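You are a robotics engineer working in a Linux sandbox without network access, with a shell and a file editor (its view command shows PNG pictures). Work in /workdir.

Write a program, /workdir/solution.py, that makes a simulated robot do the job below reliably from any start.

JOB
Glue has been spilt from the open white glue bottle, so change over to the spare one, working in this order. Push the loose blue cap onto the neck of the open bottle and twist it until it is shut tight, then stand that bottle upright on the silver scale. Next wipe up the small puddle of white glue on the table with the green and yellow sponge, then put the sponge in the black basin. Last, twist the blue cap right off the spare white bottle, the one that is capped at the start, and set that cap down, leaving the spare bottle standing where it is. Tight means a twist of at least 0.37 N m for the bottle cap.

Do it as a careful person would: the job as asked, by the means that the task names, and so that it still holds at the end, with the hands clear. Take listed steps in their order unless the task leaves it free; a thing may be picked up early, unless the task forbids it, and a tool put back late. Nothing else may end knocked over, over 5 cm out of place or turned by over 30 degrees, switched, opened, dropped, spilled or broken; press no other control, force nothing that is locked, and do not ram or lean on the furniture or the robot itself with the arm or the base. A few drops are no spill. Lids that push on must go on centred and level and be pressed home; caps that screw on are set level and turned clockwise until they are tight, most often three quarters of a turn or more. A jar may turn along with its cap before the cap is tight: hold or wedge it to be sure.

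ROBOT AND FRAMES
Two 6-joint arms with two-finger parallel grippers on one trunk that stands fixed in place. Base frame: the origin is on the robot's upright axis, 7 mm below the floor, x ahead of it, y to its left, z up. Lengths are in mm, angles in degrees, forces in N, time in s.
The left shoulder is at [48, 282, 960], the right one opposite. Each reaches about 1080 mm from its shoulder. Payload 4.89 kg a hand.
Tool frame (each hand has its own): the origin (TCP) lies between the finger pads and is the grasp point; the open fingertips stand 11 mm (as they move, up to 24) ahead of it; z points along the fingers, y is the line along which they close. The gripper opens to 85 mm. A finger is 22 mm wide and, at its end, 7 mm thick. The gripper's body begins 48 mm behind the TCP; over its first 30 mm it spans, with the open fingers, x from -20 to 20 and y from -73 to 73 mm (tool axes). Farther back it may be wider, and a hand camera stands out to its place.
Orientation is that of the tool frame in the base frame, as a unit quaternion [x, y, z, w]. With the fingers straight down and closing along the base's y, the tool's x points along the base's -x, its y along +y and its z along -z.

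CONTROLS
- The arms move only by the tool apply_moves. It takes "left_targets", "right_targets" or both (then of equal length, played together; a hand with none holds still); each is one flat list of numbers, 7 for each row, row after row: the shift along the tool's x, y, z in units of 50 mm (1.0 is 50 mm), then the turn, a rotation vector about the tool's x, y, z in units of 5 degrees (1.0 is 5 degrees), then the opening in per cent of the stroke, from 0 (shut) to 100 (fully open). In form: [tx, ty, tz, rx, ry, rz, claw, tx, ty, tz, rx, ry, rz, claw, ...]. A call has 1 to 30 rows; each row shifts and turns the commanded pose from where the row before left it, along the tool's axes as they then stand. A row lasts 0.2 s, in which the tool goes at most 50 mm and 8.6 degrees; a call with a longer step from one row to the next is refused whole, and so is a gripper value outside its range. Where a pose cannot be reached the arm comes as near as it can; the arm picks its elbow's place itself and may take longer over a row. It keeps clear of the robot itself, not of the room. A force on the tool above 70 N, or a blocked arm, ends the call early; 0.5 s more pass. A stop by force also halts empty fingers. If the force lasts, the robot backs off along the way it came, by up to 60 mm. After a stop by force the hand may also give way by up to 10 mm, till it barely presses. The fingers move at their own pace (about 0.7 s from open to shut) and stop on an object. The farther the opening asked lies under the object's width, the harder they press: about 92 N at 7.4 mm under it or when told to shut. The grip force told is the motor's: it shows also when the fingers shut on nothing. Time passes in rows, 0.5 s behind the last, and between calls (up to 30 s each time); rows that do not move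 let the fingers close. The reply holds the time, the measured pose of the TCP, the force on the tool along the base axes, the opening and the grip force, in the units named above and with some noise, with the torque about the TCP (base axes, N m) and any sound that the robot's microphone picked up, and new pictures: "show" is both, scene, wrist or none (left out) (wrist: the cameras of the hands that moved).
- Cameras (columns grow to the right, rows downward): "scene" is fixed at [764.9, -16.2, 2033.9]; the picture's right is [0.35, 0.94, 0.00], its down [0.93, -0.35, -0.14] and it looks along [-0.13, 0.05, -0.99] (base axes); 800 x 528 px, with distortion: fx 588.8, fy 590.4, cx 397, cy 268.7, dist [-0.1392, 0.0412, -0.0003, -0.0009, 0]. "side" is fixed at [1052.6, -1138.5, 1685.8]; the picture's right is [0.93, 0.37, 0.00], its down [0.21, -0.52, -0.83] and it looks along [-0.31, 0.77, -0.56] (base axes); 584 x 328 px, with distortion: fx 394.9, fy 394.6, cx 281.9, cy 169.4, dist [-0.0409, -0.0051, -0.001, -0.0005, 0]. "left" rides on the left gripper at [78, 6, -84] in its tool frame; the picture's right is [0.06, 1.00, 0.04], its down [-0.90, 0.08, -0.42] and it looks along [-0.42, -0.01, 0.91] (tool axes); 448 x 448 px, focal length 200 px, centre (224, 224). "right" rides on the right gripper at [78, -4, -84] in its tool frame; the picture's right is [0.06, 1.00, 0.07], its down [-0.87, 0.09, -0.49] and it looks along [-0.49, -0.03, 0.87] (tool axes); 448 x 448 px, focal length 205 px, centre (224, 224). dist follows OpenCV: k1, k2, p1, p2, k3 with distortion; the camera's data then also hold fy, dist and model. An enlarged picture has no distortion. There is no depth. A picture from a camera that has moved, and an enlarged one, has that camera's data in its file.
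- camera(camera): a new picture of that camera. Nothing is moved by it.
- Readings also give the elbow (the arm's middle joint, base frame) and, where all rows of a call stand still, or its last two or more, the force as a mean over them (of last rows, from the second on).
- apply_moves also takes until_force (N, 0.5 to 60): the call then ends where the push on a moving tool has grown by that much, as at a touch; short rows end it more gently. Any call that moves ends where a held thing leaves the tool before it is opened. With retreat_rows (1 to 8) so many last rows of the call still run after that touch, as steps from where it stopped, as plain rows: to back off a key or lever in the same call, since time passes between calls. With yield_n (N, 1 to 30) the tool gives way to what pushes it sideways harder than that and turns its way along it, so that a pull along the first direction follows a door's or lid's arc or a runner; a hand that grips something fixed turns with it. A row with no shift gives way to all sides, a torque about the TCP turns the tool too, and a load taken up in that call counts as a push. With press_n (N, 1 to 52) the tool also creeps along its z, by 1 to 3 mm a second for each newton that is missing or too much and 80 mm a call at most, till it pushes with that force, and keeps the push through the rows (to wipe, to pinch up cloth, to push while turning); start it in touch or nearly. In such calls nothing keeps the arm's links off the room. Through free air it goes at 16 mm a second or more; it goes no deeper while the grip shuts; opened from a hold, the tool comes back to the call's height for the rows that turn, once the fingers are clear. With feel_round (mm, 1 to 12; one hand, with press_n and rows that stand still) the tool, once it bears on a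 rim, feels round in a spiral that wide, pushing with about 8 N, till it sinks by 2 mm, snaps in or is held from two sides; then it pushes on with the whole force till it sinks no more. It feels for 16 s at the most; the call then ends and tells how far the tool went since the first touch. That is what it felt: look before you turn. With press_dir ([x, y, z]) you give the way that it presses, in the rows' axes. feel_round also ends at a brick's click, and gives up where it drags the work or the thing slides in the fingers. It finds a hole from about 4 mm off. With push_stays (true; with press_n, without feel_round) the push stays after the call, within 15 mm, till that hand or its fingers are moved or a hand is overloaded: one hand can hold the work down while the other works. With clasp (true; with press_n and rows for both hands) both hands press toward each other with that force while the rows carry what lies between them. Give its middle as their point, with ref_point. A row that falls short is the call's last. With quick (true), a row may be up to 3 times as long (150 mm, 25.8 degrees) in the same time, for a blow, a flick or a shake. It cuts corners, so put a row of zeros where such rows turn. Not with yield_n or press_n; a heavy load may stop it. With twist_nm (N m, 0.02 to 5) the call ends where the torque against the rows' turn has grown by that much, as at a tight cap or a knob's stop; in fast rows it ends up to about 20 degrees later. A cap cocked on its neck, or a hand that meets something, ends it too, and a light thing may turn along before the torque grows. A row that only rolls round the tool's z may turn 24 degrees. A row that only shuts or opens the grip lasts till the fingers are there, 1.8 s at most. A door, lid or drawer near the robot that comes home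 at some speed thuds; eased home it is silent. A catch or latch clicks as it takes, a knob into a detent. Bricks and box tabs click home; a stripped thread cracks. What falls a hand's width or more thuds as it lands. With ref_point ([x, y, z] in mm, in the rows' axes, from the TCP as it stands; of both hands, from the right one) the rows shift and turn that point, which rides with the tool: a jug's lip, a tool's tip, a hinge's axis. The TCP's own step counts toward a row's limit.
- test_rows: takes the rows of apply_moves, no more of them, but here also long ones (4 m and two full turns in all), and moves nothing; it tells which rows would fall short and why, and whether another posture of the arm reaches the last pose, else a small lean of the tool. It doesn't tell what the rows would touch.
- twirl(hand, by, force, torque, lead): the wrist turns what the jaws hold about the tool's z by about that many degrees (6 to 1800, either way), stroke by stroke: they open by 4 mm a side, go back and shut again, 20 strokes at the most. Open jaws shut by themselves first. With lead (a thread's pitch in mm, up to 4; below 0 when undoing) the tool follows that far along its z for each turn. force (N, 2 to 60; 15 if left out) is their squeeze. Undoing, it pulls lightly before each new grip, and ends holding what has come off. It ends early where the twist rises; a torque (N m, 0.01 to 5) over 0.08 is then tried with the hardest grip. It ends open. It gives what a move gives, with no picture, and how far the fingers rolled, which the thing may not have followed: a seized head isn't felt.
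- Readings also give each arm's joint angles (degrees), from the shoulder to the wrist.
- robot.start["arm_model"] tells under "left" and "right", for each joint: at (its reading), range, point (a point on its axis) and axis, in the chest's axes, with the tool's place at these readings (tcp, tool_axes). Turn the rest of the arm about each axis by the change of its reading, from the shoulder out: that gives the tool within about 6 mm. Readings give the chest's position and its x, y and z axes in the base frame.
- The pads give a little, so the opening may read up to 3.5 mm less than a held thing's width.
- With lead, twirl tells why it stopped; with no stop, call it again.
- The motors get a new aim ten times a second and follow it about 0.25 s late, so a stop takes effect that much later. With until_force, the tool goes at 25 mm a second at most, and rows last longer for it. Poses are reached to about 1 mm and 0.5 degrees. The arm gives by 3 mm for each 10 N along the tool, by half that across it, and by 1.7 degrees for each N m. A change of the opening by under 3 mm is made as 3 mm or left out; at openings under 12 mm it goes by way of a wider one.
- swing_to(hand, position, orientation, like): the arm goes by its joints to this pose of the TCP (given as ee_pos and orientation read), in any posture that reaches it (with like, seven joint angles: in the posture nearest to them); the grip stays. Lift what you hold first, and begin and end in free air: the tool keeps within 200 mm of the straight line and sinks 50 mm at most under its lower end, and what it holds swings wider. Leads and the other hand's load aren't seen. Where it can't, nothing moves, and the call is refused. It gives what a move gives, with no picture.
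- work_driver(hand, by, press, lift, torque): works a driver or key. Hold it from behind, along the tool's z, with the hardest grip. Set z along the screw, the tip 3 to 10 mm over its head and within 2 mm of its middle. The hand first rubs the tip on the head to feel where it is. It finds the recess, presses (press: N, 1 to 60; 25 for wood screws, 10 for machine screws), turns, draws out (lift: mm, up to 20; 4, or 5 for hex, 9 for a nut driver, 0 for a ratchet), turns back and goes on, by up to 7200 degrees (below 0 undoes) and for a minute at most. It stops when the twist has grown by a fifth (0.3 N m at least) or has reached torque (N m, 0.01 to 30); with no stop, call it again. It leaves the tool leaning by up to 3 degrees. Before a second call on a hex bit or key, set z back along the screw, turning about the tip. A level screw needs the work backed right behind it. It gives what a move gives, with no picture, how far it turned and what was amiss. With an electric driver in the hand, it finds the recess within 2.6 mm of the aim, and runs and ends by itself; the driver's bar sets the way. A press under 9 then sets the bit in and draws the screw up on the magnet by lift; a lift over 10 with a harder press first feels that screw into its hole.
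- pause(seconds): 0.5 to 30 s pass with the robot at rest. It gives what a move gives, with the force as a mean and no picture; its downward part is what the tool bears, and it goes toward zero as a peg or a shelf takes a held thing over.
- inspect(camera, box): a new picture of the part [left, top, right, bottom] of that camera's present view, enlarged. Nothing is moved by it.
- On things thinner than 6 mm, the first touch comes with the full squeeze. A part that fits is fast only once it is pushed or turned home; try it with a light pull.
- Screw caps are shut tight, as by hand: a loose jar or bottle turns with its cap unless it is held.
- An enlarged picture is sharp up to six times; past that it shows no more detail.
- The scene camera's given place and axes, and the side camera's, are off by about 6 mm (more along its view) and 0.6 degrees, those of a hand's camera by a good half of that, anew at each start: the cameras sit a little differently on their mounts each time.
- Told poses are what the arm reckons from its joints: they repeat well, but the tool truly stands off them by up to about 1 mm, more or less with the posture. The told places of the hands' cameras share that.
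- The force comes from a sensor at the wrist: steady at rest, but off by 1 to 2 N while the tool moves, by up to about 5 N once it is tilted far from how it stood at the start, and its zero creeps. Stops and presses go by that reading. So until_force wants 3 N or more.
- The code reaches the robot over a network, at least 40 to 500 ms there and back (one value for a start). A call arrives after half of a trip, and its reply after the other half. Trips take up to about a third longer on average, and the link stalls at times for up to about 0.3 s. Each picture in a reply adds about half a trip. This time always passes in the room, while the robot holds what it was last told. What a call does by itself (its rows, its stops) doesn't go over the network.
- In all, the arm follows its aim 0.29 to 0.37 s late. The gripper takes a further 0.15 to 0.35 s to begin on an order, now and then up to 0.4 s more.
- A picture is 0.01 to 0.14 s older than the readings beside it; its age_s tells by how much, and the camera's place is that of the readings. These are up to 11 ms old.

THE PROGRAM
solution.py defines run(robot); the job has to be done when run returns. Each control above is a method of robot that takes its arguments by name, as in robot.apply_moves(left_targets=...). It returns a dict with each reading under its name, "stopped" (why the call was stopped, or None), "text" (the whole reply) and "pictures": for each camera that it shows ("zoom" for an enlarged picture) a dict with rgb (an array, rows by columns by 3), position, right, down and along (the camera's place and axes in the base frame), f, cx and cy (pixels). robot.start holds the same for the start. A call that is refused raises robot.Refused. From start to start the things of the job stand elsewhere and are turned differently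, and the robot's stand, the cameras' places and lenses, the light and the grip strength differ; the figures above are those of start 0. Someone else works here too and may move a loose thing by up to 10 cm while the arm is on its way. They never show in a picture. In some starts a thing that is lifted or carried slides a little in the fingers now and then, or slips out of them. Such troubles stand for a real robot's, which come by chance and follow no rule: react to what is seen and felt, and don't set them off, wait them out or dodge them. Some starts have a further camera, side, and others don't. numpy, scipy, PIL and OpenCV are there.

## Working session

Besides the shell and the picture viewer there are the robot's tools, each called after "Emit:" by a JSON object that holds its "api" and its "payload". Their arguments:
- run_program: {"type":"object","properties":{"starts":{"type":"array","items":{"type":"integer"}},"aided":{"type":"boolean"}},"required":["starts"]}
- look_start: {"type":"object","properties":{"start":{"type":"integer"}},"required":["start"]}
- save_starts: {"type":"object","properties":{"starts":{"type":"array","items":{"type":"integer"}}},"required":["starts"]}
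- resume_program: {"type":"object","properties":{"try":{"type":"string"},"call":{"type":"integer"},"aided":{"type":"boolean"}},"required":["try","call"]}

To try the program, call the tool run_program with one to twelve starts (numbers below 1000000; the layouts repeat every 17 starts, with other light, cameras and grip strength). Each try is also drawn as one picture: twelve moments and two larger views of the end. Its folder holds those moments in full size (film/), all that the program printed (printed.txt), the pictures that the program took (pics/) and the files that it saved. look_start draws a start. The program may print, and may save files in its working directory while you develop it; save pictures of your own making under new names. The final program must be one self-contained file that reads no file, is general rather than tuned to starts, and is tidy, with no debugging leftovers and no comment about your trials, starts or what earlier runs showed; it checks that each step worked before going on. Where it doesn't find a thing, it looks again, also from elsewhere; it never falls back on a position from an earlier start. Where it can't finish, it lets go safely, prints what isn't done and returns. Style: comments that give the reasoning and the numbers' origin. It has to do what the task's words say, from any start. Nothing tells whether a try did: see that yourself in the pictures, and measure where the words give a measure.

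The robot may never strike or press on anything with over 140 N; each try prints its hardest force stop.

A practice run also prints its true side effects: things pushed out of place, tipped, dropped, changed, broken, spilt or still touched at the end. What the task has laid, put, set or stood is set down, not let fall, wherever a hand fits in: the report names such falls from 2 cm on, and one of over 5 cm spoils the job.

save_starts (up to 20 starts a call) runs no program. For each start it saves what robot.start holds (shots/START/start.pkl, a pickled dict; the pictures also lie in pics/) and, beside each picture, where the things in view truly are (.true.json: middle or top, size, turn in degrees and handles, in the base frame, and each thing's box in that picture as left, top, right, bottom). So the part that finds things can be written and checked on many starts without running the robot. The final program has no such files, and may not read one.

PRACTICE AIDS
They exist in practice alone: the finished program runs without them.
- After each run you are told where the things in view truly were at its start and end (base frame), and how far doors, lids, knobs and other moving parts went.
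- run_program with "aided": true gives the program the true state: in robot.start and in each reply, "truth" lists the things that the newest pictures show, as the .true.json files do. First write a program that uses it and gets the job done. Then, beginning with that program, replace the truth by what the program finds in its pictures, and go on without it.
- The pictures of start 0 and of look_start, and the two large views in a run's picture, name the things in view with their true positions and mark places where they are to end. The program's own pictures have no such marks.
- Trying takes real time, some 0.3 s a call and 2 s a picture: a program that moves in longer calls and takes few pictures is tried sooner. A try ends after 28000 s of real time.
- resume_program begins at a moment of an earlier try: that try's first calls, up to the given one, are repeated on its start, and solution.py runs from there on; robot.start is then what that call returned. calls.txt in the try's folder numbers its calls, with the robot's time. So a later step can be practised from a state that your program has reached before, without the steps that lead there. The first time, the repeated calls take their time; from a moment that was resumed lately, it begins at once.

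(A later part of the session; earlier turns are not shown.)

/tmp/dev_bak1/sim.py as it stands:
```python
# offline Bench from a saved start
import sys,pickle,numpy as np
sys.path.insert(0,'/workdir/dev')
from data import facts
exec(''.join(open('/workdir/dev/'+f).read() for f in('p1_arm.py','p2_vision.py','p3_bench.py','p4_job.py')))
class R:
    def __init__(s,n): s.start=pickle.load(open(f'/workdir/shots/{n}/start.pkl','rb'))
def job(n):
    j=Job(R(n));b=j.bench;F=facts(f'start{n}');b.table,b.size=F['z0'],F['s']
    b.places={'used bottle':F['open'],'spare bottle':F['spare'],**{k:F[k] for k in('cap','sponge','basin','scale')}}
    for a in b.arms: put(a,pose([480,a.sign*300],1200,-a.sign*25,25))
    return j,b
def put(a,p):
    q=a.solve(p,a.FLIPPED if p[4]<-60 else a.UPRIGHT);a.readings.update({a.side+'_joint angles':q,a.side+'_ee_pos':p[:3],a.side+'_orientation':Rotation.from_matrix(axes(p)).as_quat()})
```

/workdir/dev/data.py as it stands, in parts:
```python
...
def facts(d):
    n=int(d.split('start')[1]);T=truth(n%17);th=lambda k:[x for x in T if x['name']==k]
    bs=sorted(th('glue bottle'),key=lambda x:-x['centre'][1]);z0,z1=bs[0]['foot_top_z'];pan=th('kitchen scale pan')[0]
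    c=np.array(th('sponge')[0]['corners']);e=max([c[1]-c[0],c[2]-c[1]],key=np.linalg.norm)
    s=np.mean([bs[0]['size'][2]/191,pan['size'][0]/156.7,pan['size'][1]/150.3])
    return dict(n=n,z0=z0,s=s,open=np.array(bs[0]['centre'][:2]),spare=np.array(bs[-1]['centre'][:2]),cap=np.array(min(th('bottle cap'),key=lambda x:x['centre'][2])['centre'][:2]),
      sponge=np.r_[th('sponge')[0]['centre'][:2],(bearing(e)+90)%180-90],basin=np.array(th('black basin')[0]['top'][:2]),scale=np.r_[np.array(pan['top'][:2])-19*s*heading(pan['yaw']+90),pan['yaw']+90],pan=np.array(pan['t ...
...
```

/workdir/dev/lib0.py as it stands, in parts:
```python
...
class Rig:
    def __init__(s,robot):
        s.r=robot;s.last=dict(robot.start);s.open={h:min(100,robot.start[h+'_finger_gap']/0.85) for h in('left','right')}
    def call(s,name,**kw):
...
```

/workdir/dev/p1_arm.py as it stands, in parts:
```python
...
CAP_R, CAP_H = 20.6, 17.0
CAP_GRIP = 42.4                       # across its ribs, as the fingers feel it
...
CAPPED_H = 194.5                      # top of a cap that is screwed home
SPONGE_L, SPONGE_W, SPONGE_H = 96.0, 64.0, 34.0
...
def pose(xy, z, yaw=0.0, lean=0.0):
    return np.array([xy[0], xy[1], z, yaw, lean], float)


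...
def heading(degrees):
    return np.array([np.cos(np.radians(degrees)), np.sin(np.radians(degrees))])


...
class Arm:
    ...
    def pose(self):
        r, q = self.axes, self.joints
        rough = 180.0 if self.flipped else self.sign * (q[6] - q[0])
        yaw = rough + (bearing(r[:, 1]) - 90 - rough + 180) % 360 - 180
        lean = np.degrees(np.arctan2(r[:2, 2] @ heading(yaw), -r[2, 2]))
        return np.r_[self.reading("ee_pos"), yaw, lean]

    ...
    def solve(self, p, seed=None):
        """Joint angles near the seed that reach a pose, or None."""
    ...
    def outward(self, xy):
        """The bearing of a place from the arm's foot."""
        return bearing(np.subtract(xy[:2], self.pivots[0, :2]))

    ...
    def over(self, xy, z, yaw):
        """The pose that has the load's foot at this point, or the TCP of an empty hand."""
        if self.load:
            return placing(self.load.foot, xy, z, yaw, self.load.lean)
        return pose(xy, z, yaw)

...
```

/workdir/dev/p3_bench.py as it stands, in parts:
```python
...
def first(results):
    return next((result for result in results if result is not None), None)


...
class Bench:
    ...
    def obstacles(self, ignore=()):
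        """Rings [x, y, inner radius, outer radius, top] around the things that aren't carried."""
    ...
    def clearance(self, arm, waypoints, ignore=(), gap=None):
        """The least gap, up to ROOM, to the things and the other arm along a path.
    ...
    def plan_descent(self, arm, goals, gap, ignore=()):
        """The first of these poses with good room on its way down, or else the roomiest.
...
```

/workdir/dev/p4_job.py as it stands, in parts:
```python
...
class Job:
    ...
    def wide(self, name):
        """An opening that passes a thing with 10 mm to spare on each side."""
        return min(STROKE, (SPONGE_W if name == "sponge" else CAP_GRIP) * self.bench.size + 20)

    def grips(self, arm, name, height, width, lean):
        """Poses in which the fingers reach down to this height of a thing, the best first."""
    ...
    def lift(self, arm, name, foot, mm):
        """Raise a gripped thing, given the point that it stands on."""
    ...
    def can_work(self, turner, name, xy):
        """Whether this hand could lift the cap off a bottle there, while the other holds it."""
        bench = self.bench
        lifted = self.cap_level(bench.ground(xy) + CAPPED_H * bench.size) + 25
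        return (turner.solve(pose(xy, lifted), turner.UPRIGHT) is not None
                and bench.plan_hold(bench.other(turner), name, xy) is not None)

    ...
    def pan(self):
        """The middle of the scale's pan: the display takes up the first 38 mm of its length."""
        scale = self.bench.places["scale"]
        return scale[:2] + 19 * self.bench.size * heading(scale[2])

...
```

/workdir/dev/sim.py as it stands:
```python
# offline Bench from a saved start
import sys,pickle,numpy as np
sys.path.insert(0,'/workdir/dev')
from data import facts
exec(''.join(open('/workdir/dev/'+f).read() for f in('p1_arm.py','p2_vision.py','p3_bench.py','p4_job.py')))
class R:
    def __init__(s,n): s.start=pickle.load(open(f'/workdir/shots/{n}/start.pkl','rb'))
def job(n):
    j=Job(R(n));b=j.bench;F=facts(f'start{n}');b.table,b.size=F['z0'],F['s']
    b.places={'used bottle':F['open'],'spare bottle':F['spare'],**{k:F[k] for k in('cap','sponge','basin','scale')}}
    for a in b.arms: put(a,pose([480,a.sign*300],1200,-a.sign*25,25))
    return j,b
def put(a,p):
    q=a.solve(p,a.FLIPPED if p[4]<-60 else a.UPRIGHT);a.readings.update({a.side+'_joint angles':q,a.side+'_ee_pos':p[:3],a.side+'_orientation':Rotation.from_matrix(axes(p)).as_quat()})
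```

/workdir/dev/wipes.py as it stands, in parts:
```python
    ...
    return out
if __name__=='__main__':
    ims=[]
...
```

View /workdir/runs/020_start47/film.png

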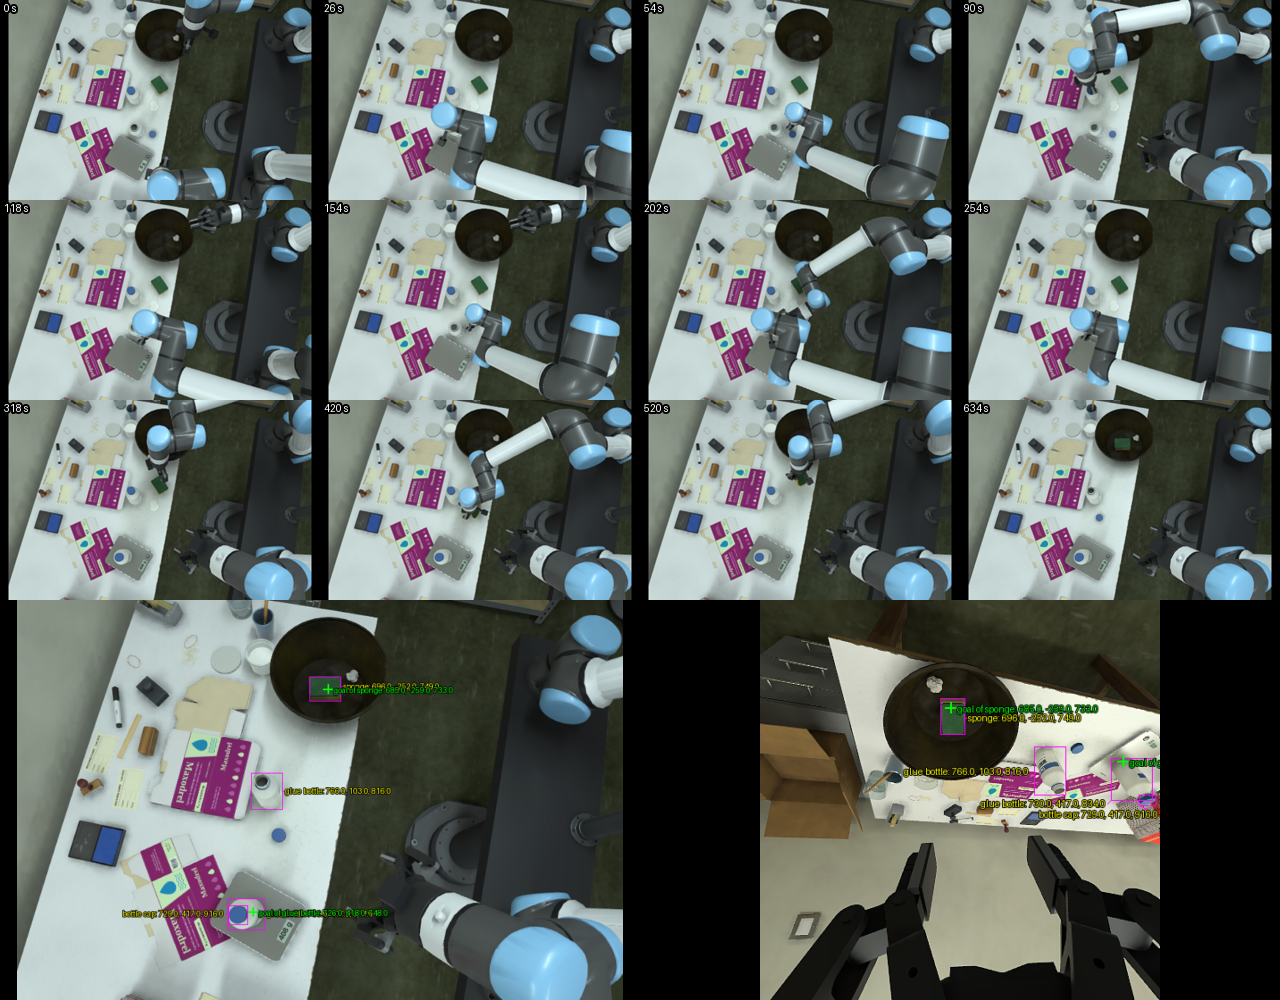

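```bash
cd /workdir && cat > dev/rnd.py <<'E'
# feasibility of the plans on shuffled layouts
import sys,numpy as np,collections
from multiprocessing import Pool
from sim import *
PUD={1:(672,80),2:(636,46),3:(606,-6),4:(680,122),5:(654,46),6:(616,102),7:(642,-26),8:(650,52),9:(604,74),10:(632,66),11:(648,62),12:(684,-8),13:(656,124),14:(650,26),15:(660,118),16:(694,56)}
FS={n:facts(f'start{n}') for n in PUD}
KEY={'used bottle':'open','spare bottle':'spare','cap':'cap','sponge':'sponge','basin':'basin','scale':'scale'}
def layout(seed):
    rg=np.random.default_rng(seed);n=seed if seed in PUD else rg.choice(list(PUD));j,b=job(n);b.places['puddle']=np.array(PUD[n],float)
    if seed in PUD: return j,b
    while 1:
        for k,f in KEY.items():
            m=rg.choice(list(PUD));p=FS[m][f].copy();p[:2]=(p[:2]-PUD[m])*(b.size/FS[m]['s'])**.6+PUD[n]+rg.normal(0,14,2)
            if k=='sponge': p[2]=rg.uniform(-90,90)
            b.places[k]=p
        ok=True;names=list(b.places)
        for a,c in itertools.combinations(names,2):
            A=b.obstacles(set(names)-{a});C=b.obstacles(set(names)-{c})
            g=(np.linalg.norm(A[:,None,:2]-C[None,:,:2],axis=2)-A[:,None,3]-C[None,:,3]).min()
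            ok&=g>(10 if 'puddle' in(a,c) else 20)
        if ok: return j,b
def setload(j,arm,name,goal):
    put(arm,goal);rise,arm.rise=arm.rise,lambda *a,**k:0;j.check_load=lambda a:0
    arm.readings[arm.side+'_finger_gap']=42*j.bench.size
    j.lift(arm,name,np.r_[j.bench.places[name][:2],j.bench.table],0)
def home(a): put(a,pose([490,a.sign*300],1230,-a.sign*20,33));a.load=None
def grab(j,arm,name,h,w):
    b=j.bench
    return first(b.plan_descent(arm,j.grips(arm,name,h,w,lean),j.wide(name),[name]) for lean in(0,15,-15,30,-30))
def test(seed):
    j,b=layout(seed);L,R,s=b.left,b.right,b.size;bad=[];P=b.places;P0={k:np.round(v) for k,v in P.items()}
    if not j.can_work(L,'used bottle',P['used bottle']): bad.append('used_L' if j.can_work(R,'used bottle',P['used bottle']) else 'used_none')
    if R.solve(pose(P['spare bottle'],b.table+CAPPED_H*s+54,R.outward(P['spare bottle'])),R.UPRIGHT) is None: bad.append('feel')
    g=grab(j,L,'cap',3,CAP_GRIP*s)
    if g is None or g[4]: bad.append('cap_none' if g is None else 'cap_lean')
    del P['cap']
    g=grab(j,L,'used bottle',(CAPPED_H-CAP_H)*s+3,CAP_GRIP*s)
    if g is None or g[4]: bad.append('bottle_none' if g is None else 'bottle_lean')
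    if g is not None:
        setload(j,L,'used bottle',g)
        if b.clearance(L,[L.over(j.pan(),b.table+70,g[3])])<0: bad.append('pan')
        home(L)
    P['used bottle']=j.pan()
    g=grab(j,R,'sponge',.4*SPONGE_H*s,.65*SPONGE_W*s)
    if g is None or g[4]: bad.append('sponge_none' if g is None else 'sponge_lean')
    if g is not None and not g[4]:
        setload(j,R,'sponge',g)
        tr=lambda yaw,mm:R.over(P['puddle']+heading(yaw+90)*mm*s,b.table,yaw)
        if not any(b.clearance(R,[tr(y,-75),tr(y,75)],['puddle'])>5 for y in sorted(range(-120,121,10),key=abs)): bad.append('wipe')
        if b.clearance(R,[R.over(P['basin'],b.table+4,R.outward(P['basin']))])<5: bad.append('basin')
        home(R)
    P['sponge']=np.r_[P['basin'],0]
    if not j.can_work(R,'spare bottle',P['spare bottle']): bad.append('spare_R' if j.can_work(L,'spare bottle',P['spare bottle']) else 'spare_none')
    return seed,bad,s,P0
if __name__=='__main__':
    res=Pool().map(test,list(range(1,int(sys.argv[1]))))
    print(collections.Counter(x for r in res for x in r[1]))
    seen=collections.Counter()
    for seed,bad,s,P in res:
        if bad and (seed<17 or seen[bad[0]]<3): seen[bad[0]]+=1;print(seed,bad,f'{s:.2f}',*[v.astype(int) for v in P.values()])
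E
nproc; cd dev && OMP_NUM_THREADS=1 timeout 560 python3 rnd.py 300
```

```text
2
Counter({'cap_lean': 26, 'feel': 13, 'wipe': 11, 'spare_R': 7, 'used_none': 4, 'sponge_lean': 3, 'spare_none': 3, 'used_L': 2, 'sponge_none': 1})
13 ['cap_lean'] 0.91 [703 271] [765 103] [620 273] [650  -1 -42] [ 685 -259] [710 422 -15] [656 124]
28 ['used_none'] 0.98 [774 150] [766  53] [612 212] [673 -66  57] [ 688 -370] [676 412   4] [648  62]
29 ['cap_lean'] 0.88 [713 243] [786 -21] [644 283] [625 -14  -2] [ 712 -262] [718 460   3] [660 118]
45 ['cap_lean'] 0.88 [703 247] [776 -16] [632 274] [674  -7  61] [ 634 -278] [670 418  -7] [660 118]
51 ['used_none', 'wipe'] 0.96 [777 100] [738  -3] [577 124] [ 652 -154  -59] [ 658 -400] [711 330  12] [642 -26]
53 ['wipe'] 0.91 [692 264] [744 125] [604 293] [677 -23 -74] [ 689 -271] [699 423  -7] [656 124]
55 ['wipe'] 0.88 [769 138] [783  36] [675 210] [715 -60  18] [ 698 -328] [738 402  -1] [694  56]
59 ['sponge_lean'] 0.91 [777 251] [787 -17] [648 286] [665 -18   7] [ 713 -237] [714 420 -15] [656 124]
73 ['used_L'] 0.98 [767  15] [719 -96] [607 194] [580 -77 -71] [ 632 -403] [696 345  -7] [650  26]
74 ['feel', 'spare_R'] 1.00 [829 277] [784  95] [658 293] [630 -19  86] [ 707 -298] [767 458   3] [680 122]
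92 ['wipe'] 0.99 [692 170] [660 -45] [607 217] [ 586 -116  -54] [ 692 -384] [696 361 -15] [650  52]
108 ['used_none', 'feel', 'wipe', 'spare_R'] 1.00 [802 188] [774  74] [634 223] [646 -34   7] [ 718 -349] [731 423  18] [672  80]
112 ['feel', 'wipe', 'spare_R'] 1.00 [752 242] [782 131] [631 293] [671 -45  58] [ 744 -309] [718 465   4] [680 122]
116 ['feel', 'spare_R'] 1.00 [781 282] [794 118] [671 272] [642 -30 -58] [ 764 -311] [761 436   4] [680 122]
202 ['sponge_lean'] 0.88 [753 122] [ 747 -137] [605 138] [ 632 -173    8] [ 639 -394] [651 348   4] [606  -6]
213 ['used_L'] 0.88 [736 119] [708  10] [581 150] [ 615 -139   47] [ 646 -409] [691 330 -20] [606  -6]
228 ['sponge_lean'] 0.98 [734 167] [812 -96] [611 212] [ 665 -106  -19] [ 630 -338] [734 442  18] [648  62]
287 ['sponge_none'] 0.88 [766 203] [792  -5] [620 295] [667 -57  24] [ 720 -262] [748 406   1] [660 118]
```

Emit:
{"api": "run_program", "payload": {"starts": [35,51,52,53,54,56,57,58,60,61], "aided": true}}

```text
start 35: the program ran to its end; ended at 453 s after 250 calls; force stops 0; side effects: none; picture: runs/021_start35/film.png
truly, at the start (base frame, mm): glue bottle middle [740.0, 214.0, 912.0], turned -93.0 degrees; kitchen scale pan top [773.0, 408.0, 835.0], turned -80.0 degrees; sponge middle [693.0, -99.0, 833.0]; black basin top [709.0, -346.0, 819.0], turned -84.0 degrees; glue bottle middle [809.0, -71.0, 912.0], turned -71.0 degrees; bottle cap middle [809.0, -71.0, 1003.0], turned -71.0 degrees; bottle cap middle [636.0, 249.0, 824.0], turned -123.0 degrees; kitchen scale tare button middle [673.0, 329.0, 836.0], slid to -0.0 (shut 0.0, open 2.0)
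truly, at the end (base frame, mm): glue bottle middle [776.0, 406.0, 931.0], turned -90.0 degrees; kitchen scale pan top [773.0, 408.0, 835.0], turned -80.0 degrees; sponge middle [723.0, -328.0, 838.0]; black basin top [709.0, -346.0, 819.0], turned -84.0 degrees; glue bottle middle [809.0, -72.0, 912.0], turned -71.0 degrees; bottle cap middle [776.0, 406.0, 1022.0], turned 110.0 degrees; basin middle [709.0, -346.0, 886.0], turned -84.0 degrees; kitchen scale tare button middle [673.0, 329.0, 836.0], slid to -0.0 (shut 0.0, open 2.0); crumpled tissue middle [654.0, -418.0, 832.0], turned -84.0 degrees
truly, parts that move: kitchen scale tare button slides from 0 (shut) to 2 (open) mm: -0 at the start, -0 to -0 on the way, -0 at the end; tuck flap turns from 0 (shut) to 90 (open) degrees: 0 at the start, 0 to 0 on the way, 0 at the end; tuck flap turns from 0 (shut) to 90 (open) degrees: 0 at the start, 0 to 0 on the way, 0 at the end; tuck flap turns from 0 (shut) to 90 (open) degrees: 0 at the start, 0 to 0 on the way, 0 at the end; lid panel turns from 0 (shut) to -90 (open) degrees: 0.2 at the start, 0.2 to 0.2 on the way, 0.2 at the end; outer dust flap turns from 0 (shut) to 90 (open) degrees: 0 at the start, 0 to 0 on the way, -0 at the end; lid panel turns from 0 (shut) to -90 (open) degrees: 0.1 at the start, 0.1 to 0.1 on the way, 0.1 at the end; lid panel turns from 0 (shut) to -90 (open) degrees: 0.2 at the start, 0.2 to 0.2 on the way, 0.2 at the end
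Done: find the things
Done: cap the open bottle
Done: stand it on the scale
Done: wipe up the glue
Done: put the sponge in the basin
Done: take the spare bottle's cap off and set it down
t 451.8 calls 250 cpu 11

start 51: the program ran to its end; ended at 458 s after 268 calls; force stops 0; side effects: none; picture: runs/021_start51/film.png
truly, at the start (base frame, mm): glue bottle middle [795.0, 79.0, 918.0], turned 118.0 degrees; kitchen scale pan top [757.0, 370.0, 842.0], turned -83.0 degrees; sponge middle [667.0, -118.0, 839.0]; black basin top [729.0, -420.0, 826.0], turned -79.0 degrees; glue bottle middle [800.0, -118.0, 918.0], turned 16.0 degrees; bottle cap middle [800.0, -118.0, 1008.0], turned 16.0 degrees; basin middle [729.0, -420.0, 892.0], turned -79.0 degrees; bottle cap middle [643.0, 183.0, 831.0], turned -142.0 degrees; crumpled tissue middle [680.0, -497.0, 839.0], turned -79.0 degrees; kitchen scale tare button middle [654.0, 298.0, 843.0], slid to -0.0 (shut 0.0, open 2.0)
truly, at the end (base frame, mm): glue bottle middle [754.0, 376.0, 938.0], turned 116.0 degrees; kitchen scale pan top [757.0, 370.0, 842.0], turned -83.0 degrees; sponge middle [748.0, -421.0, 844.0]; black basin top [729.0, -420.0, 826.0], turned -79.0 degrees; glue bottle middle [801.0, -117.0, 918.0], turned 17.0 degrees; bottle cap middle [754.0, 376.0, 1028.0], turned 114.0 degrees; kitchen scale tare button middle [654.0, 298.0, 843.0], slid to -0.0 (shut 0.0, open 2.0); basin middle [729.0, -420.0, 892.0], turned -79.0 degrees
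truly, parts that move: kitchen scale tare button slides from 0 (shut) to 2 (open) mm: -0 at the start, -0 to -0 on the way, -0 at the end; tuck flap turns from 0 (shut) to 90 (open) degrees: 0 at the start, 0 to 0 on the way, -0 at the end; tuck flap turns from 0 (shut) to 90 (open) degrees: 0 at the start, 0 to 0 on the way, 0 at the end; tuck flap turns from 0 (shut) to 90 (open) degrees: 0 at the start, 0 to 0 on the way, 0 at the end; tuck flap turns from 0 (shut) to 90 (open) degrees: 0 at the start, 0 to 0 on the way, 0 at the end; lid panel turns from 0 (shut) to -90 (open) degrees: 0.2 at the start, 0.2 to 0.3 on the way, 0.3 at the end; outer dust flap turns from 0 (shut) to 90 (open) degrees: 0 at the start, 0 to 0 on the way, 0 at the end; lid panel turns from 0 (shut) to -90 (open) degrees: 0.2 at the start, 0.2 to 0.2 on the way, 0.2 at the end
Trying to find the things: the views of the spare bottle disagree
Done: find the things
Done: cap the open bottle
Done: stand it on the scale
Done: wipe up the glue
Done: put the sponge in the basin
Trying to take the spare bottle's cap off and set it down: the right arm has no clear way
Done: take the spare bottle's cap off and set it down
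t 456.9 calls 268 cpu 14

start 52: the program ran to its end; ended at 418 s after 222 calls; force stops 0; side effects: none; picture: runs/021_start52/film.png
truly, at the start (base frame, mm): glue bottle middle [740.0, 214.0, 912.0], turned -93.0 degrees; kitchen scale pan top [773.0, 408.0, 835.0], turned -80.0 degrees; sponge middle [693.0, -99.0, 833.0]; black basin top [709.0, -346.0, 819.0], turned -84.0 degrees; glue bottle middle [809.0, -71.0, 912.0], turned -71.0 degrees; bottle cap middle [809.0, -71.0, 1003.0], turned -71.0 degrees
truly, at the end (base frame, mm): glue bottle middle [770.0, 410.0, 931.0], turned -93.0 degrees; kitchen scale pan top [773.0, 408.0, 835.0], turned -80.0 degrees; sponge middle [727.0, -331.0, 838.0]; black basin top [709.0, -346.0, 819.0], turned -84.0 degrees; glue bottle middle [809.0, -72.0, 912.0], turned -71.0 degrees; bottle cap middle [770.0, 410.0, 1022.0], turned 93.0 degrees; basin middle [709.0, -346.0, 886.0], turned -84.0 degrees; kitchen scale tare button middle [673.0, 329.0, 836.0], slid to -0.0 (shut 0.0, open 2.0); crumpled tissue middle [654.0, -418.0, 832.0], turned -84.0 degrees
truly, parts that move: kitchen scale tare button slides from 0 (shut) to 2 (open) mm: -0 at the start, -0 to -0 on the way, -0 at the end; tuck flap turns from 0 (shut) to 90 (open) degrees: 0 at the start, 0 to 0 on the way, 0 at the end; tuck flap turns from 0 (shut) to 90 (open) degrees: 0 at the start, 0 to 0 on the way, 0 at the end; tuck flap turns from 0 (shut) to 90 (open) degrees: 0 at the start, 0 to 0 on the way, 0 at the end; outer dust flap turns from 0 (shut) to 90 (open) degrees: 0 at the start, 0 to 0 on the way, -0 at the end; lid panel turns from 0 (shut) to -90 (open) degrees: 0.2 at the start, 0.2 to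 0.2 on the way, 0.2 at the end; lid panel turns from 0 (shut) to -90 (open) degrees: 0.1 at the start, 0.1 to 0.1 on the way, 0.1 at the end; lid panel turns from 0 (shut) to -90 (open) degrees: 0.2 at the start, 0.2 to 0.2 on the way, 0.2 at the end
Done: find the things
Done: cap the open bottle
Done: stand it on the scale
Done: wipe up the glue
Done: put the sponge in the basin
Done: take the spare bottle's cap off and set it down
t 416.5 calls 222 cpu 10

start 53: the program ran to its end; ended at 604 s after 336 calls; force stops 0; side effects: none; picture: runs/021_start53/film.png
truly, at the start (base frame, mm): glue bottle middle [690.0, 164.0, 801.0], turned 87.0 degrees; kitchen scale pan top [740.0, 312.0, 735.0], turned -101.0 degrees; sponge middle [578.0, -70.0, 733.0]; black basin top [642.0, -331.0, 721.0], turned -94.0 degrees; glue bottle middle [709.0, -101.0, 801.0], turned 80.0 degrees; outer bottom flap middle [757.0, 563.0, 814.0], turned to 0.0 degrees (shut 0.0, open 90.0); kitchen scale middle [724.0, 315.0, 726.0], turned -101.0 degrees; kitchen scale tare button middle [635.0, 279.0, 735.0], slid to -0.0 (shut 0.0, open 2.0); outer side panel middle [698.0, 582.0, 814.0], turned to 179.7 degrees (shut 180.0, open 90.0); bottle cap middle [709.0, -101.0, 880.0], turned 80.0 degrees; outer dust flap middle [633.0, 598.0, 816.0], turned to -6.6 degrees (shut 0.0, open 90.0); tuck flap middle [830.0, 399.0, 718.0], turned to 0.7 degrees (shut 0.0, open 90.0); bottle cap middle [611.0, 209.0, 725.0], turned -95.0 degrees; back bottom flap middle [784.0, 627.0, 813.0], turned to 0.0 degrees (shut 0.0, open 90.0); lid panel middle [884.0, 387.0, 718.0], turned to 0.2 degrees (shut 0.0, open -90.0); back bottom flap middle [786.0, 630.0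, 811.0], turned to 0.1 degrees (shut 0.0, open 90.0)
truly, at the end (base frame, mm): glue bottle middle [742.0, 313.0, 818.0], turned 86.0 degrees; kitchen scale pan top [740.0, 312.0, 734.0], turned -100.0 degrees; sponge middle [654.0, -321.0, 736.0]; black basin top [642.0, -331.0, 721.0], turned -94.0 degrees; glue bottle middle [709.0, -102.0, 801.0], turned 80.0 degrees; bottle cap middle [742.0, 313.0, 897.0], turned -128.0 degrees
truly, parts that move: outer bottom flap turns from 0 (shut) to 90 (open) degrees: 0 at the start, 0 to 0 on the way, 0 at the end; kitchen scale tare button slides from 0 (shut) to 2 (open) mm: -0 at the start, -0 to -0 on the way, -0 at the end; outer side panel turns from 180 (shut) to 90 (open) degrees: 179.7 at the start, 179.7 to 180.1 on the way, 180.1 at the end; outer dust flap turns from 0 (shut) to 90 (open) degrees: -6.6 at the start, -6.6 to 0 on the way, -0 at the end; tuck flap turns from 0 (shut) to 90 (open) degrees: 0.7 at the start, 0 to 0.7 on the way, 0 at the end; back bottom flap turns from 0 (shut) to 90 (open) degrees: 0 at the start, 0 to 0 on the way, 0 at the end; lid panel turns from 0 (shut) to -90 (open) degrees: 0.2 at the start, 0.2 to 0.2 on the way, 0.2 at the end; back bottom flap turns from 0 (shut) to 90 (open) degrees: 0.1 at the start, 0.1 to 0.1 on the way, 0.1 at the end
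Trying to find the things: the views of the spare bottle disagree
Trying to find the things: the views of the spare bottle disagree
Done: find the things
Done: cap the open bottle
Done: stand it on the scale
Done: wipe up the glue
Done: put the sponge in the basin
Done: take the spare bottle's cap off and set it down
t 603.5 calls 336 cpu 16

start 54: the program ran to its end; ended at 403 s after 221 calls; force stops 0; side effects: none; picture: runs/021_start54/film.png
truly, at the start (base frame, mm): glue bottle middle [699.0, 129.0, 803.0], turned -131.0 degrees; kitchen scale pan top [695.0, 283.0, 736.0], turned -89.0 degrees; sponge middle [708.0, -15.0, 735.0]; black basin top [606.0, -379.0, 723.0], turned -93.0 degrees; glue bottle middle [660.0, -154.0, 803.0], turned 88.0 degrees; bottle cap middle [660.0, -154.0, 882.0], turned 88.0 degrees; outer bottom flap middle [727.0, 515.0, 816.0], turned to 0.0 degrees (shut 0.0, open 90.0); outer side panel middle [668.0, 534.0, 816.0], turned to 180.0 degrees (shut 180.0, open 90.0); kitchen scale middle [678.0, 282.0, 728.0], turned -89.0 degrees; outer dust flap middle [602.0, 551.0, 816.0], turned to 0.0 degrees (shut 0.0, open 90.0); back bottom flap middle [754.0, 580.0, 815.0], turned to -0.1 degrees (shut 0.0, open 90.0); back bottom flap middle [756.0, 582.0, 813.0], turned to -0.0 degrees (shut 0.0, open 90.0); kitchen scale tare button middle [599.0, 228.0, 737.0], slid to -0.0 (shut 0.0, open 2.0); outer dust flap middle [825.0, 241.0, 721.0], turned to 0.0 degrees (shut 0.0, open 90.0); tuck flap middle [875.0, 405.0, 720.0], turned to 0.0 degrees (shut 0.0, open 90.0); glued carton middle [666.0, 650.0, 812.0], turned -104.0 degrees
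truly, at the end (base frame, mm): glue bottle middle [701.0, 278.0, 820.0], turned -132.0 degrees; kitchen scale pan top [695.0, 283.0, 736.0], turned -89.0 degrees; sponge middle [618.0, -368.0, 738.0]; black basin top [606.0, -379.0, 723.0], turned -93.0 degrees; glue bottle middle [661.0, -154.0, 803.0], turned 89.0 degrees; bottle cap middle [701.0, 278.0, 899.0], turned -116.0 degrees
truly, parts that move: outer bottom flap turns from 0 (shut) to 90 (open) degrees: 0 at the start, 0 to 0 on the way, 0 at the end; outer side panel turns from 180 (shut) to 90 (open) degrees: 180 at the start, 180 to 180 on the way, 180 at the end; outer dust flap turns from 0 (shut) to 90 (open) degrees: 0 at the start, 0 to 0 on the way, 0 at the end; back bottom flap turns from 0 (shut) to 90 (open) degrees: -0.1 at the start, -0.1 to -0.1 on the way, -0.1 at the end; back bottom flap turns from 0 (shut) to 90 (open) degrees: -0 at the start, -0 to -0 on the way, -0 at the end; kitchen scale tare button slides from 0 (shut) to 2 (open) mm: -0 at the start, -0 to -0 on the way, -0 at the end; outer dust flap turns from 0 (shut) to 90 (open) degrees: 0 at the start, 0 to 0 on the way, 0 at the end; tuck flap turns from 0 (shut) to 90 (open) degrees: 0 at the start, 0 to 0 on the way, 0 at the end
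Done: find the things
Done: cap the open bottle
Done: stand it on the scale
Done: wipe up the glue
Done: put the sponge in the basin
Done: take the spare bottle's cap off and set it down
t 401.7 calls 221 cpu 10

start 56: the program ran to its end; ended at 477 s after 249 calls; force stops 0; side effects: none; picture: runs/021_start56/film.png
truly, at the start (base frame, mm): glue bottle middle [717.0, 201.0, 896.0], turned 154.0 degrees; kitchen scale pan top [715.0, 375.0, 821.0], turned -81.0 degrees; sponge middle [662.0, -88.0, 819.0]; black basin top [711.0, -373.0, 805.0], turned -75.0 degrees; glue bottle middle [798.0, -134.0, 896.0], turned 169.0 degrees; bottle cap middle [798.0, -134.0, 986.0], turned 169.0 degrees; kitchen scale tare button middle [614.0, 301.0, 822.0], slid to -0.0 (shut 0.0, open 2.0); basin middle [711.0, -373.0, 870.0], turned -75.0 degrees; bottle cap middle [621.0, 217.0, 810.0], turned -40.0 degrees
truly, at the end (base frame, mm): glue bottle middle [713.0, 375.0, 916.0], turned 153.0 degrees; kitchen scale pan top [715.0, 375.0, 821.0], turned -81.0 degrees; sponge middle [723.0, -370.0, 823.0]; black basin top [711.0, -373.0, 805.0], turned -75.0 degrees; glue bottle middle [799.0, -134.0, 896.0], turned 169.0 degrees; bottle cap middle [713.0, 375.0, 1006.0], turned -105.0 degrees; kitchen scale tare button middle [614.0, 301.0, 822.0], slid to -0.0 (shut 0.0, open 2.0); basin middle [711.0, -373.0, 870.0], turned -75.0 degrees
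truly, parts that move: kitchen scale tare button slides from 0 (shut) to 2 (open) mm: -0 at the start, -0 to -0 on the way, -0 at the end; tuck flap turns from 0 (shut) to 90 (open) degrees: -0.8 at the start, -0.8 to -0.8 on the way, -0.8 at the end; lid panel turns from 0 (shut) to -90 (open) degrees: 0.8 at the start, 0.8 to 0.9 on the way, 0.9 at the end; tuck flap turns from 0 (shut) to 90 (open) degrees: 0 at the start, 0 to 0 on the way, 0 at the end; tuck flap turns from 0 (shut) to 90 (open) degrees: 0 at the start, 0 to 0 on the way, 0 at the end; outer dust flap turns from 0 (shut) to 90 (open) degrees: 0 at the start, 0 to 0 on the way, -0 at the end; lid panel turns from 0 (shut) to -90 (open) degrees: 0.8 at the start, 0.8 to 0.8 on the way, 0.8 at the end; lid panel turns from 0 (shut) to -90 (open) degrees: 0.2 at the start, 0.2 to 0.2 on the way, 0.2 at the end
Done: find the things
Done: cap the open bottle
Done: stand it on the scale
Done: wipe up the glue
Done: put the sponge in the basin
Done: take the spare bottle's cap off and set it down
t 475.0 calls 249 cpu 10

start 57: the program ran to its end; ended at 410 s after 221 calls; force stops 0; side effects: none; picture: runs/021_start57/film.png
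truly, at the start (base frame, mm): glue bottle middle [735.0, 92.0, 913.0], turned 108.0 degrees; kitchen scale pan top [680.0, 464.0, 837.0], turned -90.0 degrees; sponge middle [648.0, -42.0, 834.0]; black basin top [686.0, -318.0, 821.0], turned -68.0 degrees; glue bottle middle [755.0, -54.0, 913.0], turned 109.0 degrees; bottle cap middle [583.0, 269.0, 826.0], turned -133.0 degrees; kitchen scale tare button middle [569.0, 404.0, 837.0], slid to -0.0 (shut 0.0, open 2.0); bottle cap middle [755.0, -54.0, 1004.0], turned 109.0 degrees; kitchen scale middle [661.0, 464.0, 827.0], turned -90.0 degrees; tuck flap middle [779.0, 340.0, 817.0], turned to -1.3 degrees (shut 0.0, open 90.0)
truly, at the end (base frame, mm): glue bottle middle [682.0, 466.0, 933.0], turned 107.0 degrees; kitchen scale pan top [681.0, 464.0, 837.0], turned -90.0 degrees; sponge middle [692.0, -302.0, 839.0]; black basin top [686.0, -318.0, 821.0], turned -68.0 degrees; glue bottle middle [756.0, -54.0, 913.0], turned 109.0 degrees; bottle cap middle [681.0, 467.0, 1024.0], turned 119.0 degrees; basin middle [686.0, -318.0, 887.0], turned -68.0 degrees; kitchen scale tare button middle [569.0, 404.0, 838.0], slid to -0.0 (shut 0.0, open 2.0); crumpled tissue middle [653.0, -403.0, 834.0], turned -68.0 degrees
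truly, parts that move: kitchen scale tare button slides from 0 (shut) to 2 (open) mm: -0 at the start, -0 to -0 on the way, -0 at the end; tuck flap turns from 0 (shut) to 90 (open) degrees: -1.3 at the start, -1.3 to -1.3 on the way, -1.3 at the end; tuck flap turns from 0 (shut) to 90 (open) degrees: 0 at the start, 0 to 0 on the way, 0 at the end; tuck flap turns from 0 (shut) to 90 (open) degrees: 0 at the start, 0 to 0 on the way, 0 at the end; lid panel turns from 0 (shut) to -90 (open) degrees: 0.2 at the start, 0.2 to 0.2 on the way, 0.2 at the end; lid panel turns from 0 (shut) to -90 (open) degrees: 0.1 at the start, 0.1 to 0.1 on the way, 0.1 at the end; lid panel turns from 0 (shut) to -90 (open) degrees: 0.2 at the start, 0.2 to 0.2 on the way, 0.2 at the end; tuck flap turns from 0 (shut) to 90 (open) degrees: -1.3 at the start, -1.3 to -1.3 on the way, -1.3 at the end
Done: find the things
Done: cap the open bottle
Done: stand it on the scale
Done: wipe up the glue
Done: put the sponge in the basin
Done: take the spare bottle's cap off and set it down
t 409.1 calls 221 cpu 10

start 58: the program ran to its end; ended at 458 s after 225 calls; force stops 0; side effects: none; picture: runs/021_start58/film.png
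truly, at the start (base frame, mm): glue bottle middle [773.0, 96.0, 880.0], turned 163.0 degrees; kitchen scale pan top [762.0, 306.0, 807.0], turned -78.0 degrees; sponge middle [753.0, -60.0, 805.0]; black basin top [624.0, -442.0, 792.0], turned -85.0 degrees; glue bottle middle [658.0, -137.0, 880.0], turned 148.0 degrees; bottle cap middle [658.0, -137.0, 968.0], turned 148.0 degrees; bottle cap middle [649.0, 141.0, 796.0], turned -125.0 degrees; kitchen scale tare button middle [668.0, 229.0, 808.0], slid to -0.0 (shut 0.0, open 2.0); basin middle [624.0, -442.0, 856.0], turned -85.0 degrees; kitchen scale middle [744.0, 302.0, 798.0], turned -78.0 degrees; crumpled tissue middle [570.0, -511.0, 804.0], turned -85.0 degrees
truly, at the end (base frame, mm): glue bottle middle [762.0, 304.0, 899.0], turned 161.0 degrees; kitchen scale pan top [762.0, 306.0, 807.0], turned -78.0 degrees; sponge middle [640.0, -431.0, 809.0]; black basin top [624.0, -442.0, 792.0], turned -85.0 degrees; glue bottle middle [658.0, -136.0, 880.0], turned 149.0 degrees; bottle cap middle [762.0, 304.0, 987.0], turned 169.0 degrees; basin middle [624.0, -442.0, 856.0], turned -85.0 degrees
truly, parts that move: kitchen scale tare button slides from 0 (shut) to 2 (open) mm: -0 at the start, -0 to -0 on the way, -0 at the end; tuck flap turns from 0 (shut) to 90 (open) degrees: -0.8 at the start, -0.8 to -0.8 on the way, -0.8 at the end; tuck flap turns from 0 (shut) to 90 (open) degrees: 0 at the start, 0 to 0 on the way, 0 at the end; tuck flap turns from 0 (shut) to 90 (open) degrees: 0 at the start, 0 to 0 on the way, 0 at the end; lid panel turns from 0 (shut) to -90 (open) degrees: 0.9 at the start, 0.9 to 0.9 on the way, 0.9 at the end; lid panel turns from 0 (shut) to -90 (open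) degrees: 0.2 at the start, 0.2 to 0.2 on the way, 0.2 at the end; lid panel turns from 0 (shut) to -90 (open) degrees: 0.1 at the start, 0.1 to 0.1 on the way, 0.1 at the end; outer dust flap turns from 0 (shut) to 90 (open) degrees: 0 at the start, 0 to 0 on the way, -0 at the end
Done: find the things
Done: cap the open bottle
Done: stand it on the scale
Done: wipe up the glue
Done: put the sponge in the basin
Done: take the spare bottle's cap off and set it down
t 455.9 calls 225 cpu 10

start 60: the program ran to its end; ended at 467 s after 223 calls; force stops 0; side effects: none; picture: runs/021_start60/film.png
truly, at the start (base frame, mm): glue bottle middle [760.0, 207.0, 904.0], turned -69.0 degrees; kitchen scale pan top [687.0, 433.0, 828.0], turned -72.0 degrees; sponge middle [543.0, -89.0, 826.0]; black basin top [635.0, -347.0, 812.0], turned -106.0 degrees; glue bottle middle [685.0, -81.0, 904.0], turned 6.0 degrees; bottle cap middle [685.0, -81.0, 995.0], turned 6.0 degrees; kitchen scale tare button middle [600.0, 342.0, 829.0], slid to -0.0 (shut 0.0, open 2.0); bottle cap middle [586.0, 241.0, 817.0], turned -120.0 degrees; kitchen scale middle [669.0, 427.0, 818.0], turned -72.0 degrees; outer dust flap middle [573.0, 703.0, 919.0], turned to 0.0 degrees (shut 0.0, open 90.0); outer side panel middle [649.0, 688.0, 919.0], turned to 180.1 degrees (shut 180.0, open 90.0); basin middle [635.0, -347.0, 879.0], turned -106.0 degrees; outer bottom flap middle [718.0, 669.0, 919.0], turned to 0.0 degrees (shut 0.0, open 90.0); outer dust flap middle [810.0, 337.0, 811.0], turned to 0.0 degrees (shut 0.0, open 90.0)
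truly, at the end (base frame, mm): glue bottle middle [689.0, 434.0, 924.0], turned -70.0 degrees; kitchen scale pan top [687.0, 433.0, 828.0], turned -72.0 degrees; sponge middle [647.0, -339.0, 830.0]; black basin top [635.0, -347.0, 812.0], turned -106.0 degrees; glue bottle middle [686.0, -81.0, 904.0], turned 6.0 degrees; bottle cap middle [689.0, 434.0, 1014.0], turned 145.0 degrees; basin middle [635.0, -347.0, 879.0], turned -106.0 degrees; kitchen scale tare button middle [600.0, 342.0, 829.0], slid to -0.0 (shut 0.0, open 2.0); crumpled tissue middle [556.0, -393.0, 825.0], turned -106.0 degrees
truly, parts that move: kitchen scale tare button slides from 0 (shut) to 2 (open) mm: -0 at the start, -0 to -0 on the way, -0 at the end; outer dust flap turns from 0 (shut) to 90 (open) degrees: 0 at the start, 0 to 0 on the way, 0 at the end; outer side panel turns from 180 (shut) to 90 (open) degrees: 180.1 at the start, 180 to 180.1 on the way, 180 at the end; outer bottom flap turns from 0 (shut) to 90 (open) degrees: 0 at the start, 0 to 0 on the way, 0 at the end; outer dust flap turns from 0 (shut) to 90 (open) degrees: 0 at the start, 0 to 0 on the way, 0 at the end; outer dust flap turns from 0 (shut) to 90 (open) degrees: 0 at the start, 0 to 0 on the way, -0 at the end; tuck flap turns from 0 (shut) to 90 (open) degrees: 0 at the start, 0 to 0 on the way, 0 at the end; tuck flap turns from 0 (shut) to 90 (open) degrees: 0 at the start, 0 to 0 on the way, 0 at the end
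Done: find the things
Done: cap the open bottle
Done: stand it on the scale
Done: wipe up the glue
Done: put the sponge in the basin
Done: take the spare bottle's cap off and set it down
t 464.6 calls 223 cpu 10

start 61: the program ran to its end; ended at 433 s after 222 calls; force stops 0; side effects: none; picture: runs/021_start61/film.png
truly, at the start (base frame, mm): glue bottle middle [684.0, 193.0, 801.0], turned 120.0 degrees; kitchen scale pan top [679.0, 363.0, 736.0], turned -97.0 degrees; sponge middle [656.0, -78.0, 733.0]; black basin top [695.0, -314.0, 721.0], turned -78.0 degrees; glue bottle middle [763.0, -58.0, 801.0], turned -98.0 degrees; kitchen scale tare button middle [576.0, 323.0, 736.0], slid to -0.0 (shut 0.0, open 2.0); kitchen scale middle [662.0, 365.0, 727.0], turned -97.0 degrees; bottle cap middle [763.0, -57.0, 880.0], turned -98.0 degrees; bottle cap middle [591.0, 216.0, 725.0], turned -139.0 degrees; outer bottom flap middle [681.0, 595.0, 814.0], turned to 0.0 degrees (shut 0.0, open 90.0); outer side panel middle [620.0, 605.0, 814.0], turned to 180.1 degrees (shut 180.0, open 90.0); outer dust flap middle [553.0, 612.0, 814.0], turned to 0.0 degrees (shut 0.0, open 90.0); tuck flap middle [772.0, 262.0, 719.0], turned to 0.0 degrees (shut 0.0, open 90.0); lid panel middle [802.0, 310.0, 719.0], turned to 0.2 degrees (shut 0.0, open -90.0); basin middle [695.0, -314.0, 779.0], turned -78.0 degrees; front panel middle [848.0, 383.0, 719.0], turned to 180.0 degrees (shut 180.0, open 90.0)
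truly, at the end (base frame, mm): glue bottle middle [676.0, 364.0, 819.0], turned 119.0 degrees; kitchen scale pan top [679.0, 363.0, 736.0], turned -97.0 degrees; sponge middle [713.0, -306.0, 737.0]; black basin top [695.0, -314.0, 721.0], turned -78.0 degrees; glue bottle middle [763.0, -57.0, 801.0], turned -98.0 degrees; bottle cap middle [676.0, 364.0, 898.0], turned 157.0 degrees
truly, parts that move: kitchen scale tare button slides from 0 (shut) to 2 (open) mm: -0 at the start, -0 to -0 on the way, -0 at the end; outer bottom flap turns from 0 (shut) to 90 (open) degrees: 0 at the start, 0 to 0 on the way, 0 at the end; outer side panel turns from 180 (shut) to 90 (open) degrees: 180.1 at the start, 180.1 to 180.1 on the way, 180.1 at the end; outer dust flap turns from 0 (shut) to 90 (open) degrees: 0 at the start, 0 to 0 on the way, -0 at the end; tuck flap turns from 0 (shut) to 90 (open) degrees: 0 at the start, 0 to 0 on the way, 0 at the end; lid panel turns from 0 (shut) to -90 (open) degrees: 0.2 at the start, 0.1 to 0.2 on the way, 0.1 at the end; front panel turns from 180 (shut) to 90 (open) degrees: 180 at the start, 180 to 180 on the way, 180 at the end; tuck flap turns from 0 (shut) to 90 (open) degrees: 0 at the start, 0 to 0 on the way, 0 at the end
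Done: find the things
Done: cap the open bottle
Done: stand it on the scale
Done: wipe up the glue
Done: put the sponge in the basin
Done: take the spare bottle's cap off and set it down
t 431.2 calls 222 cpu 10
```

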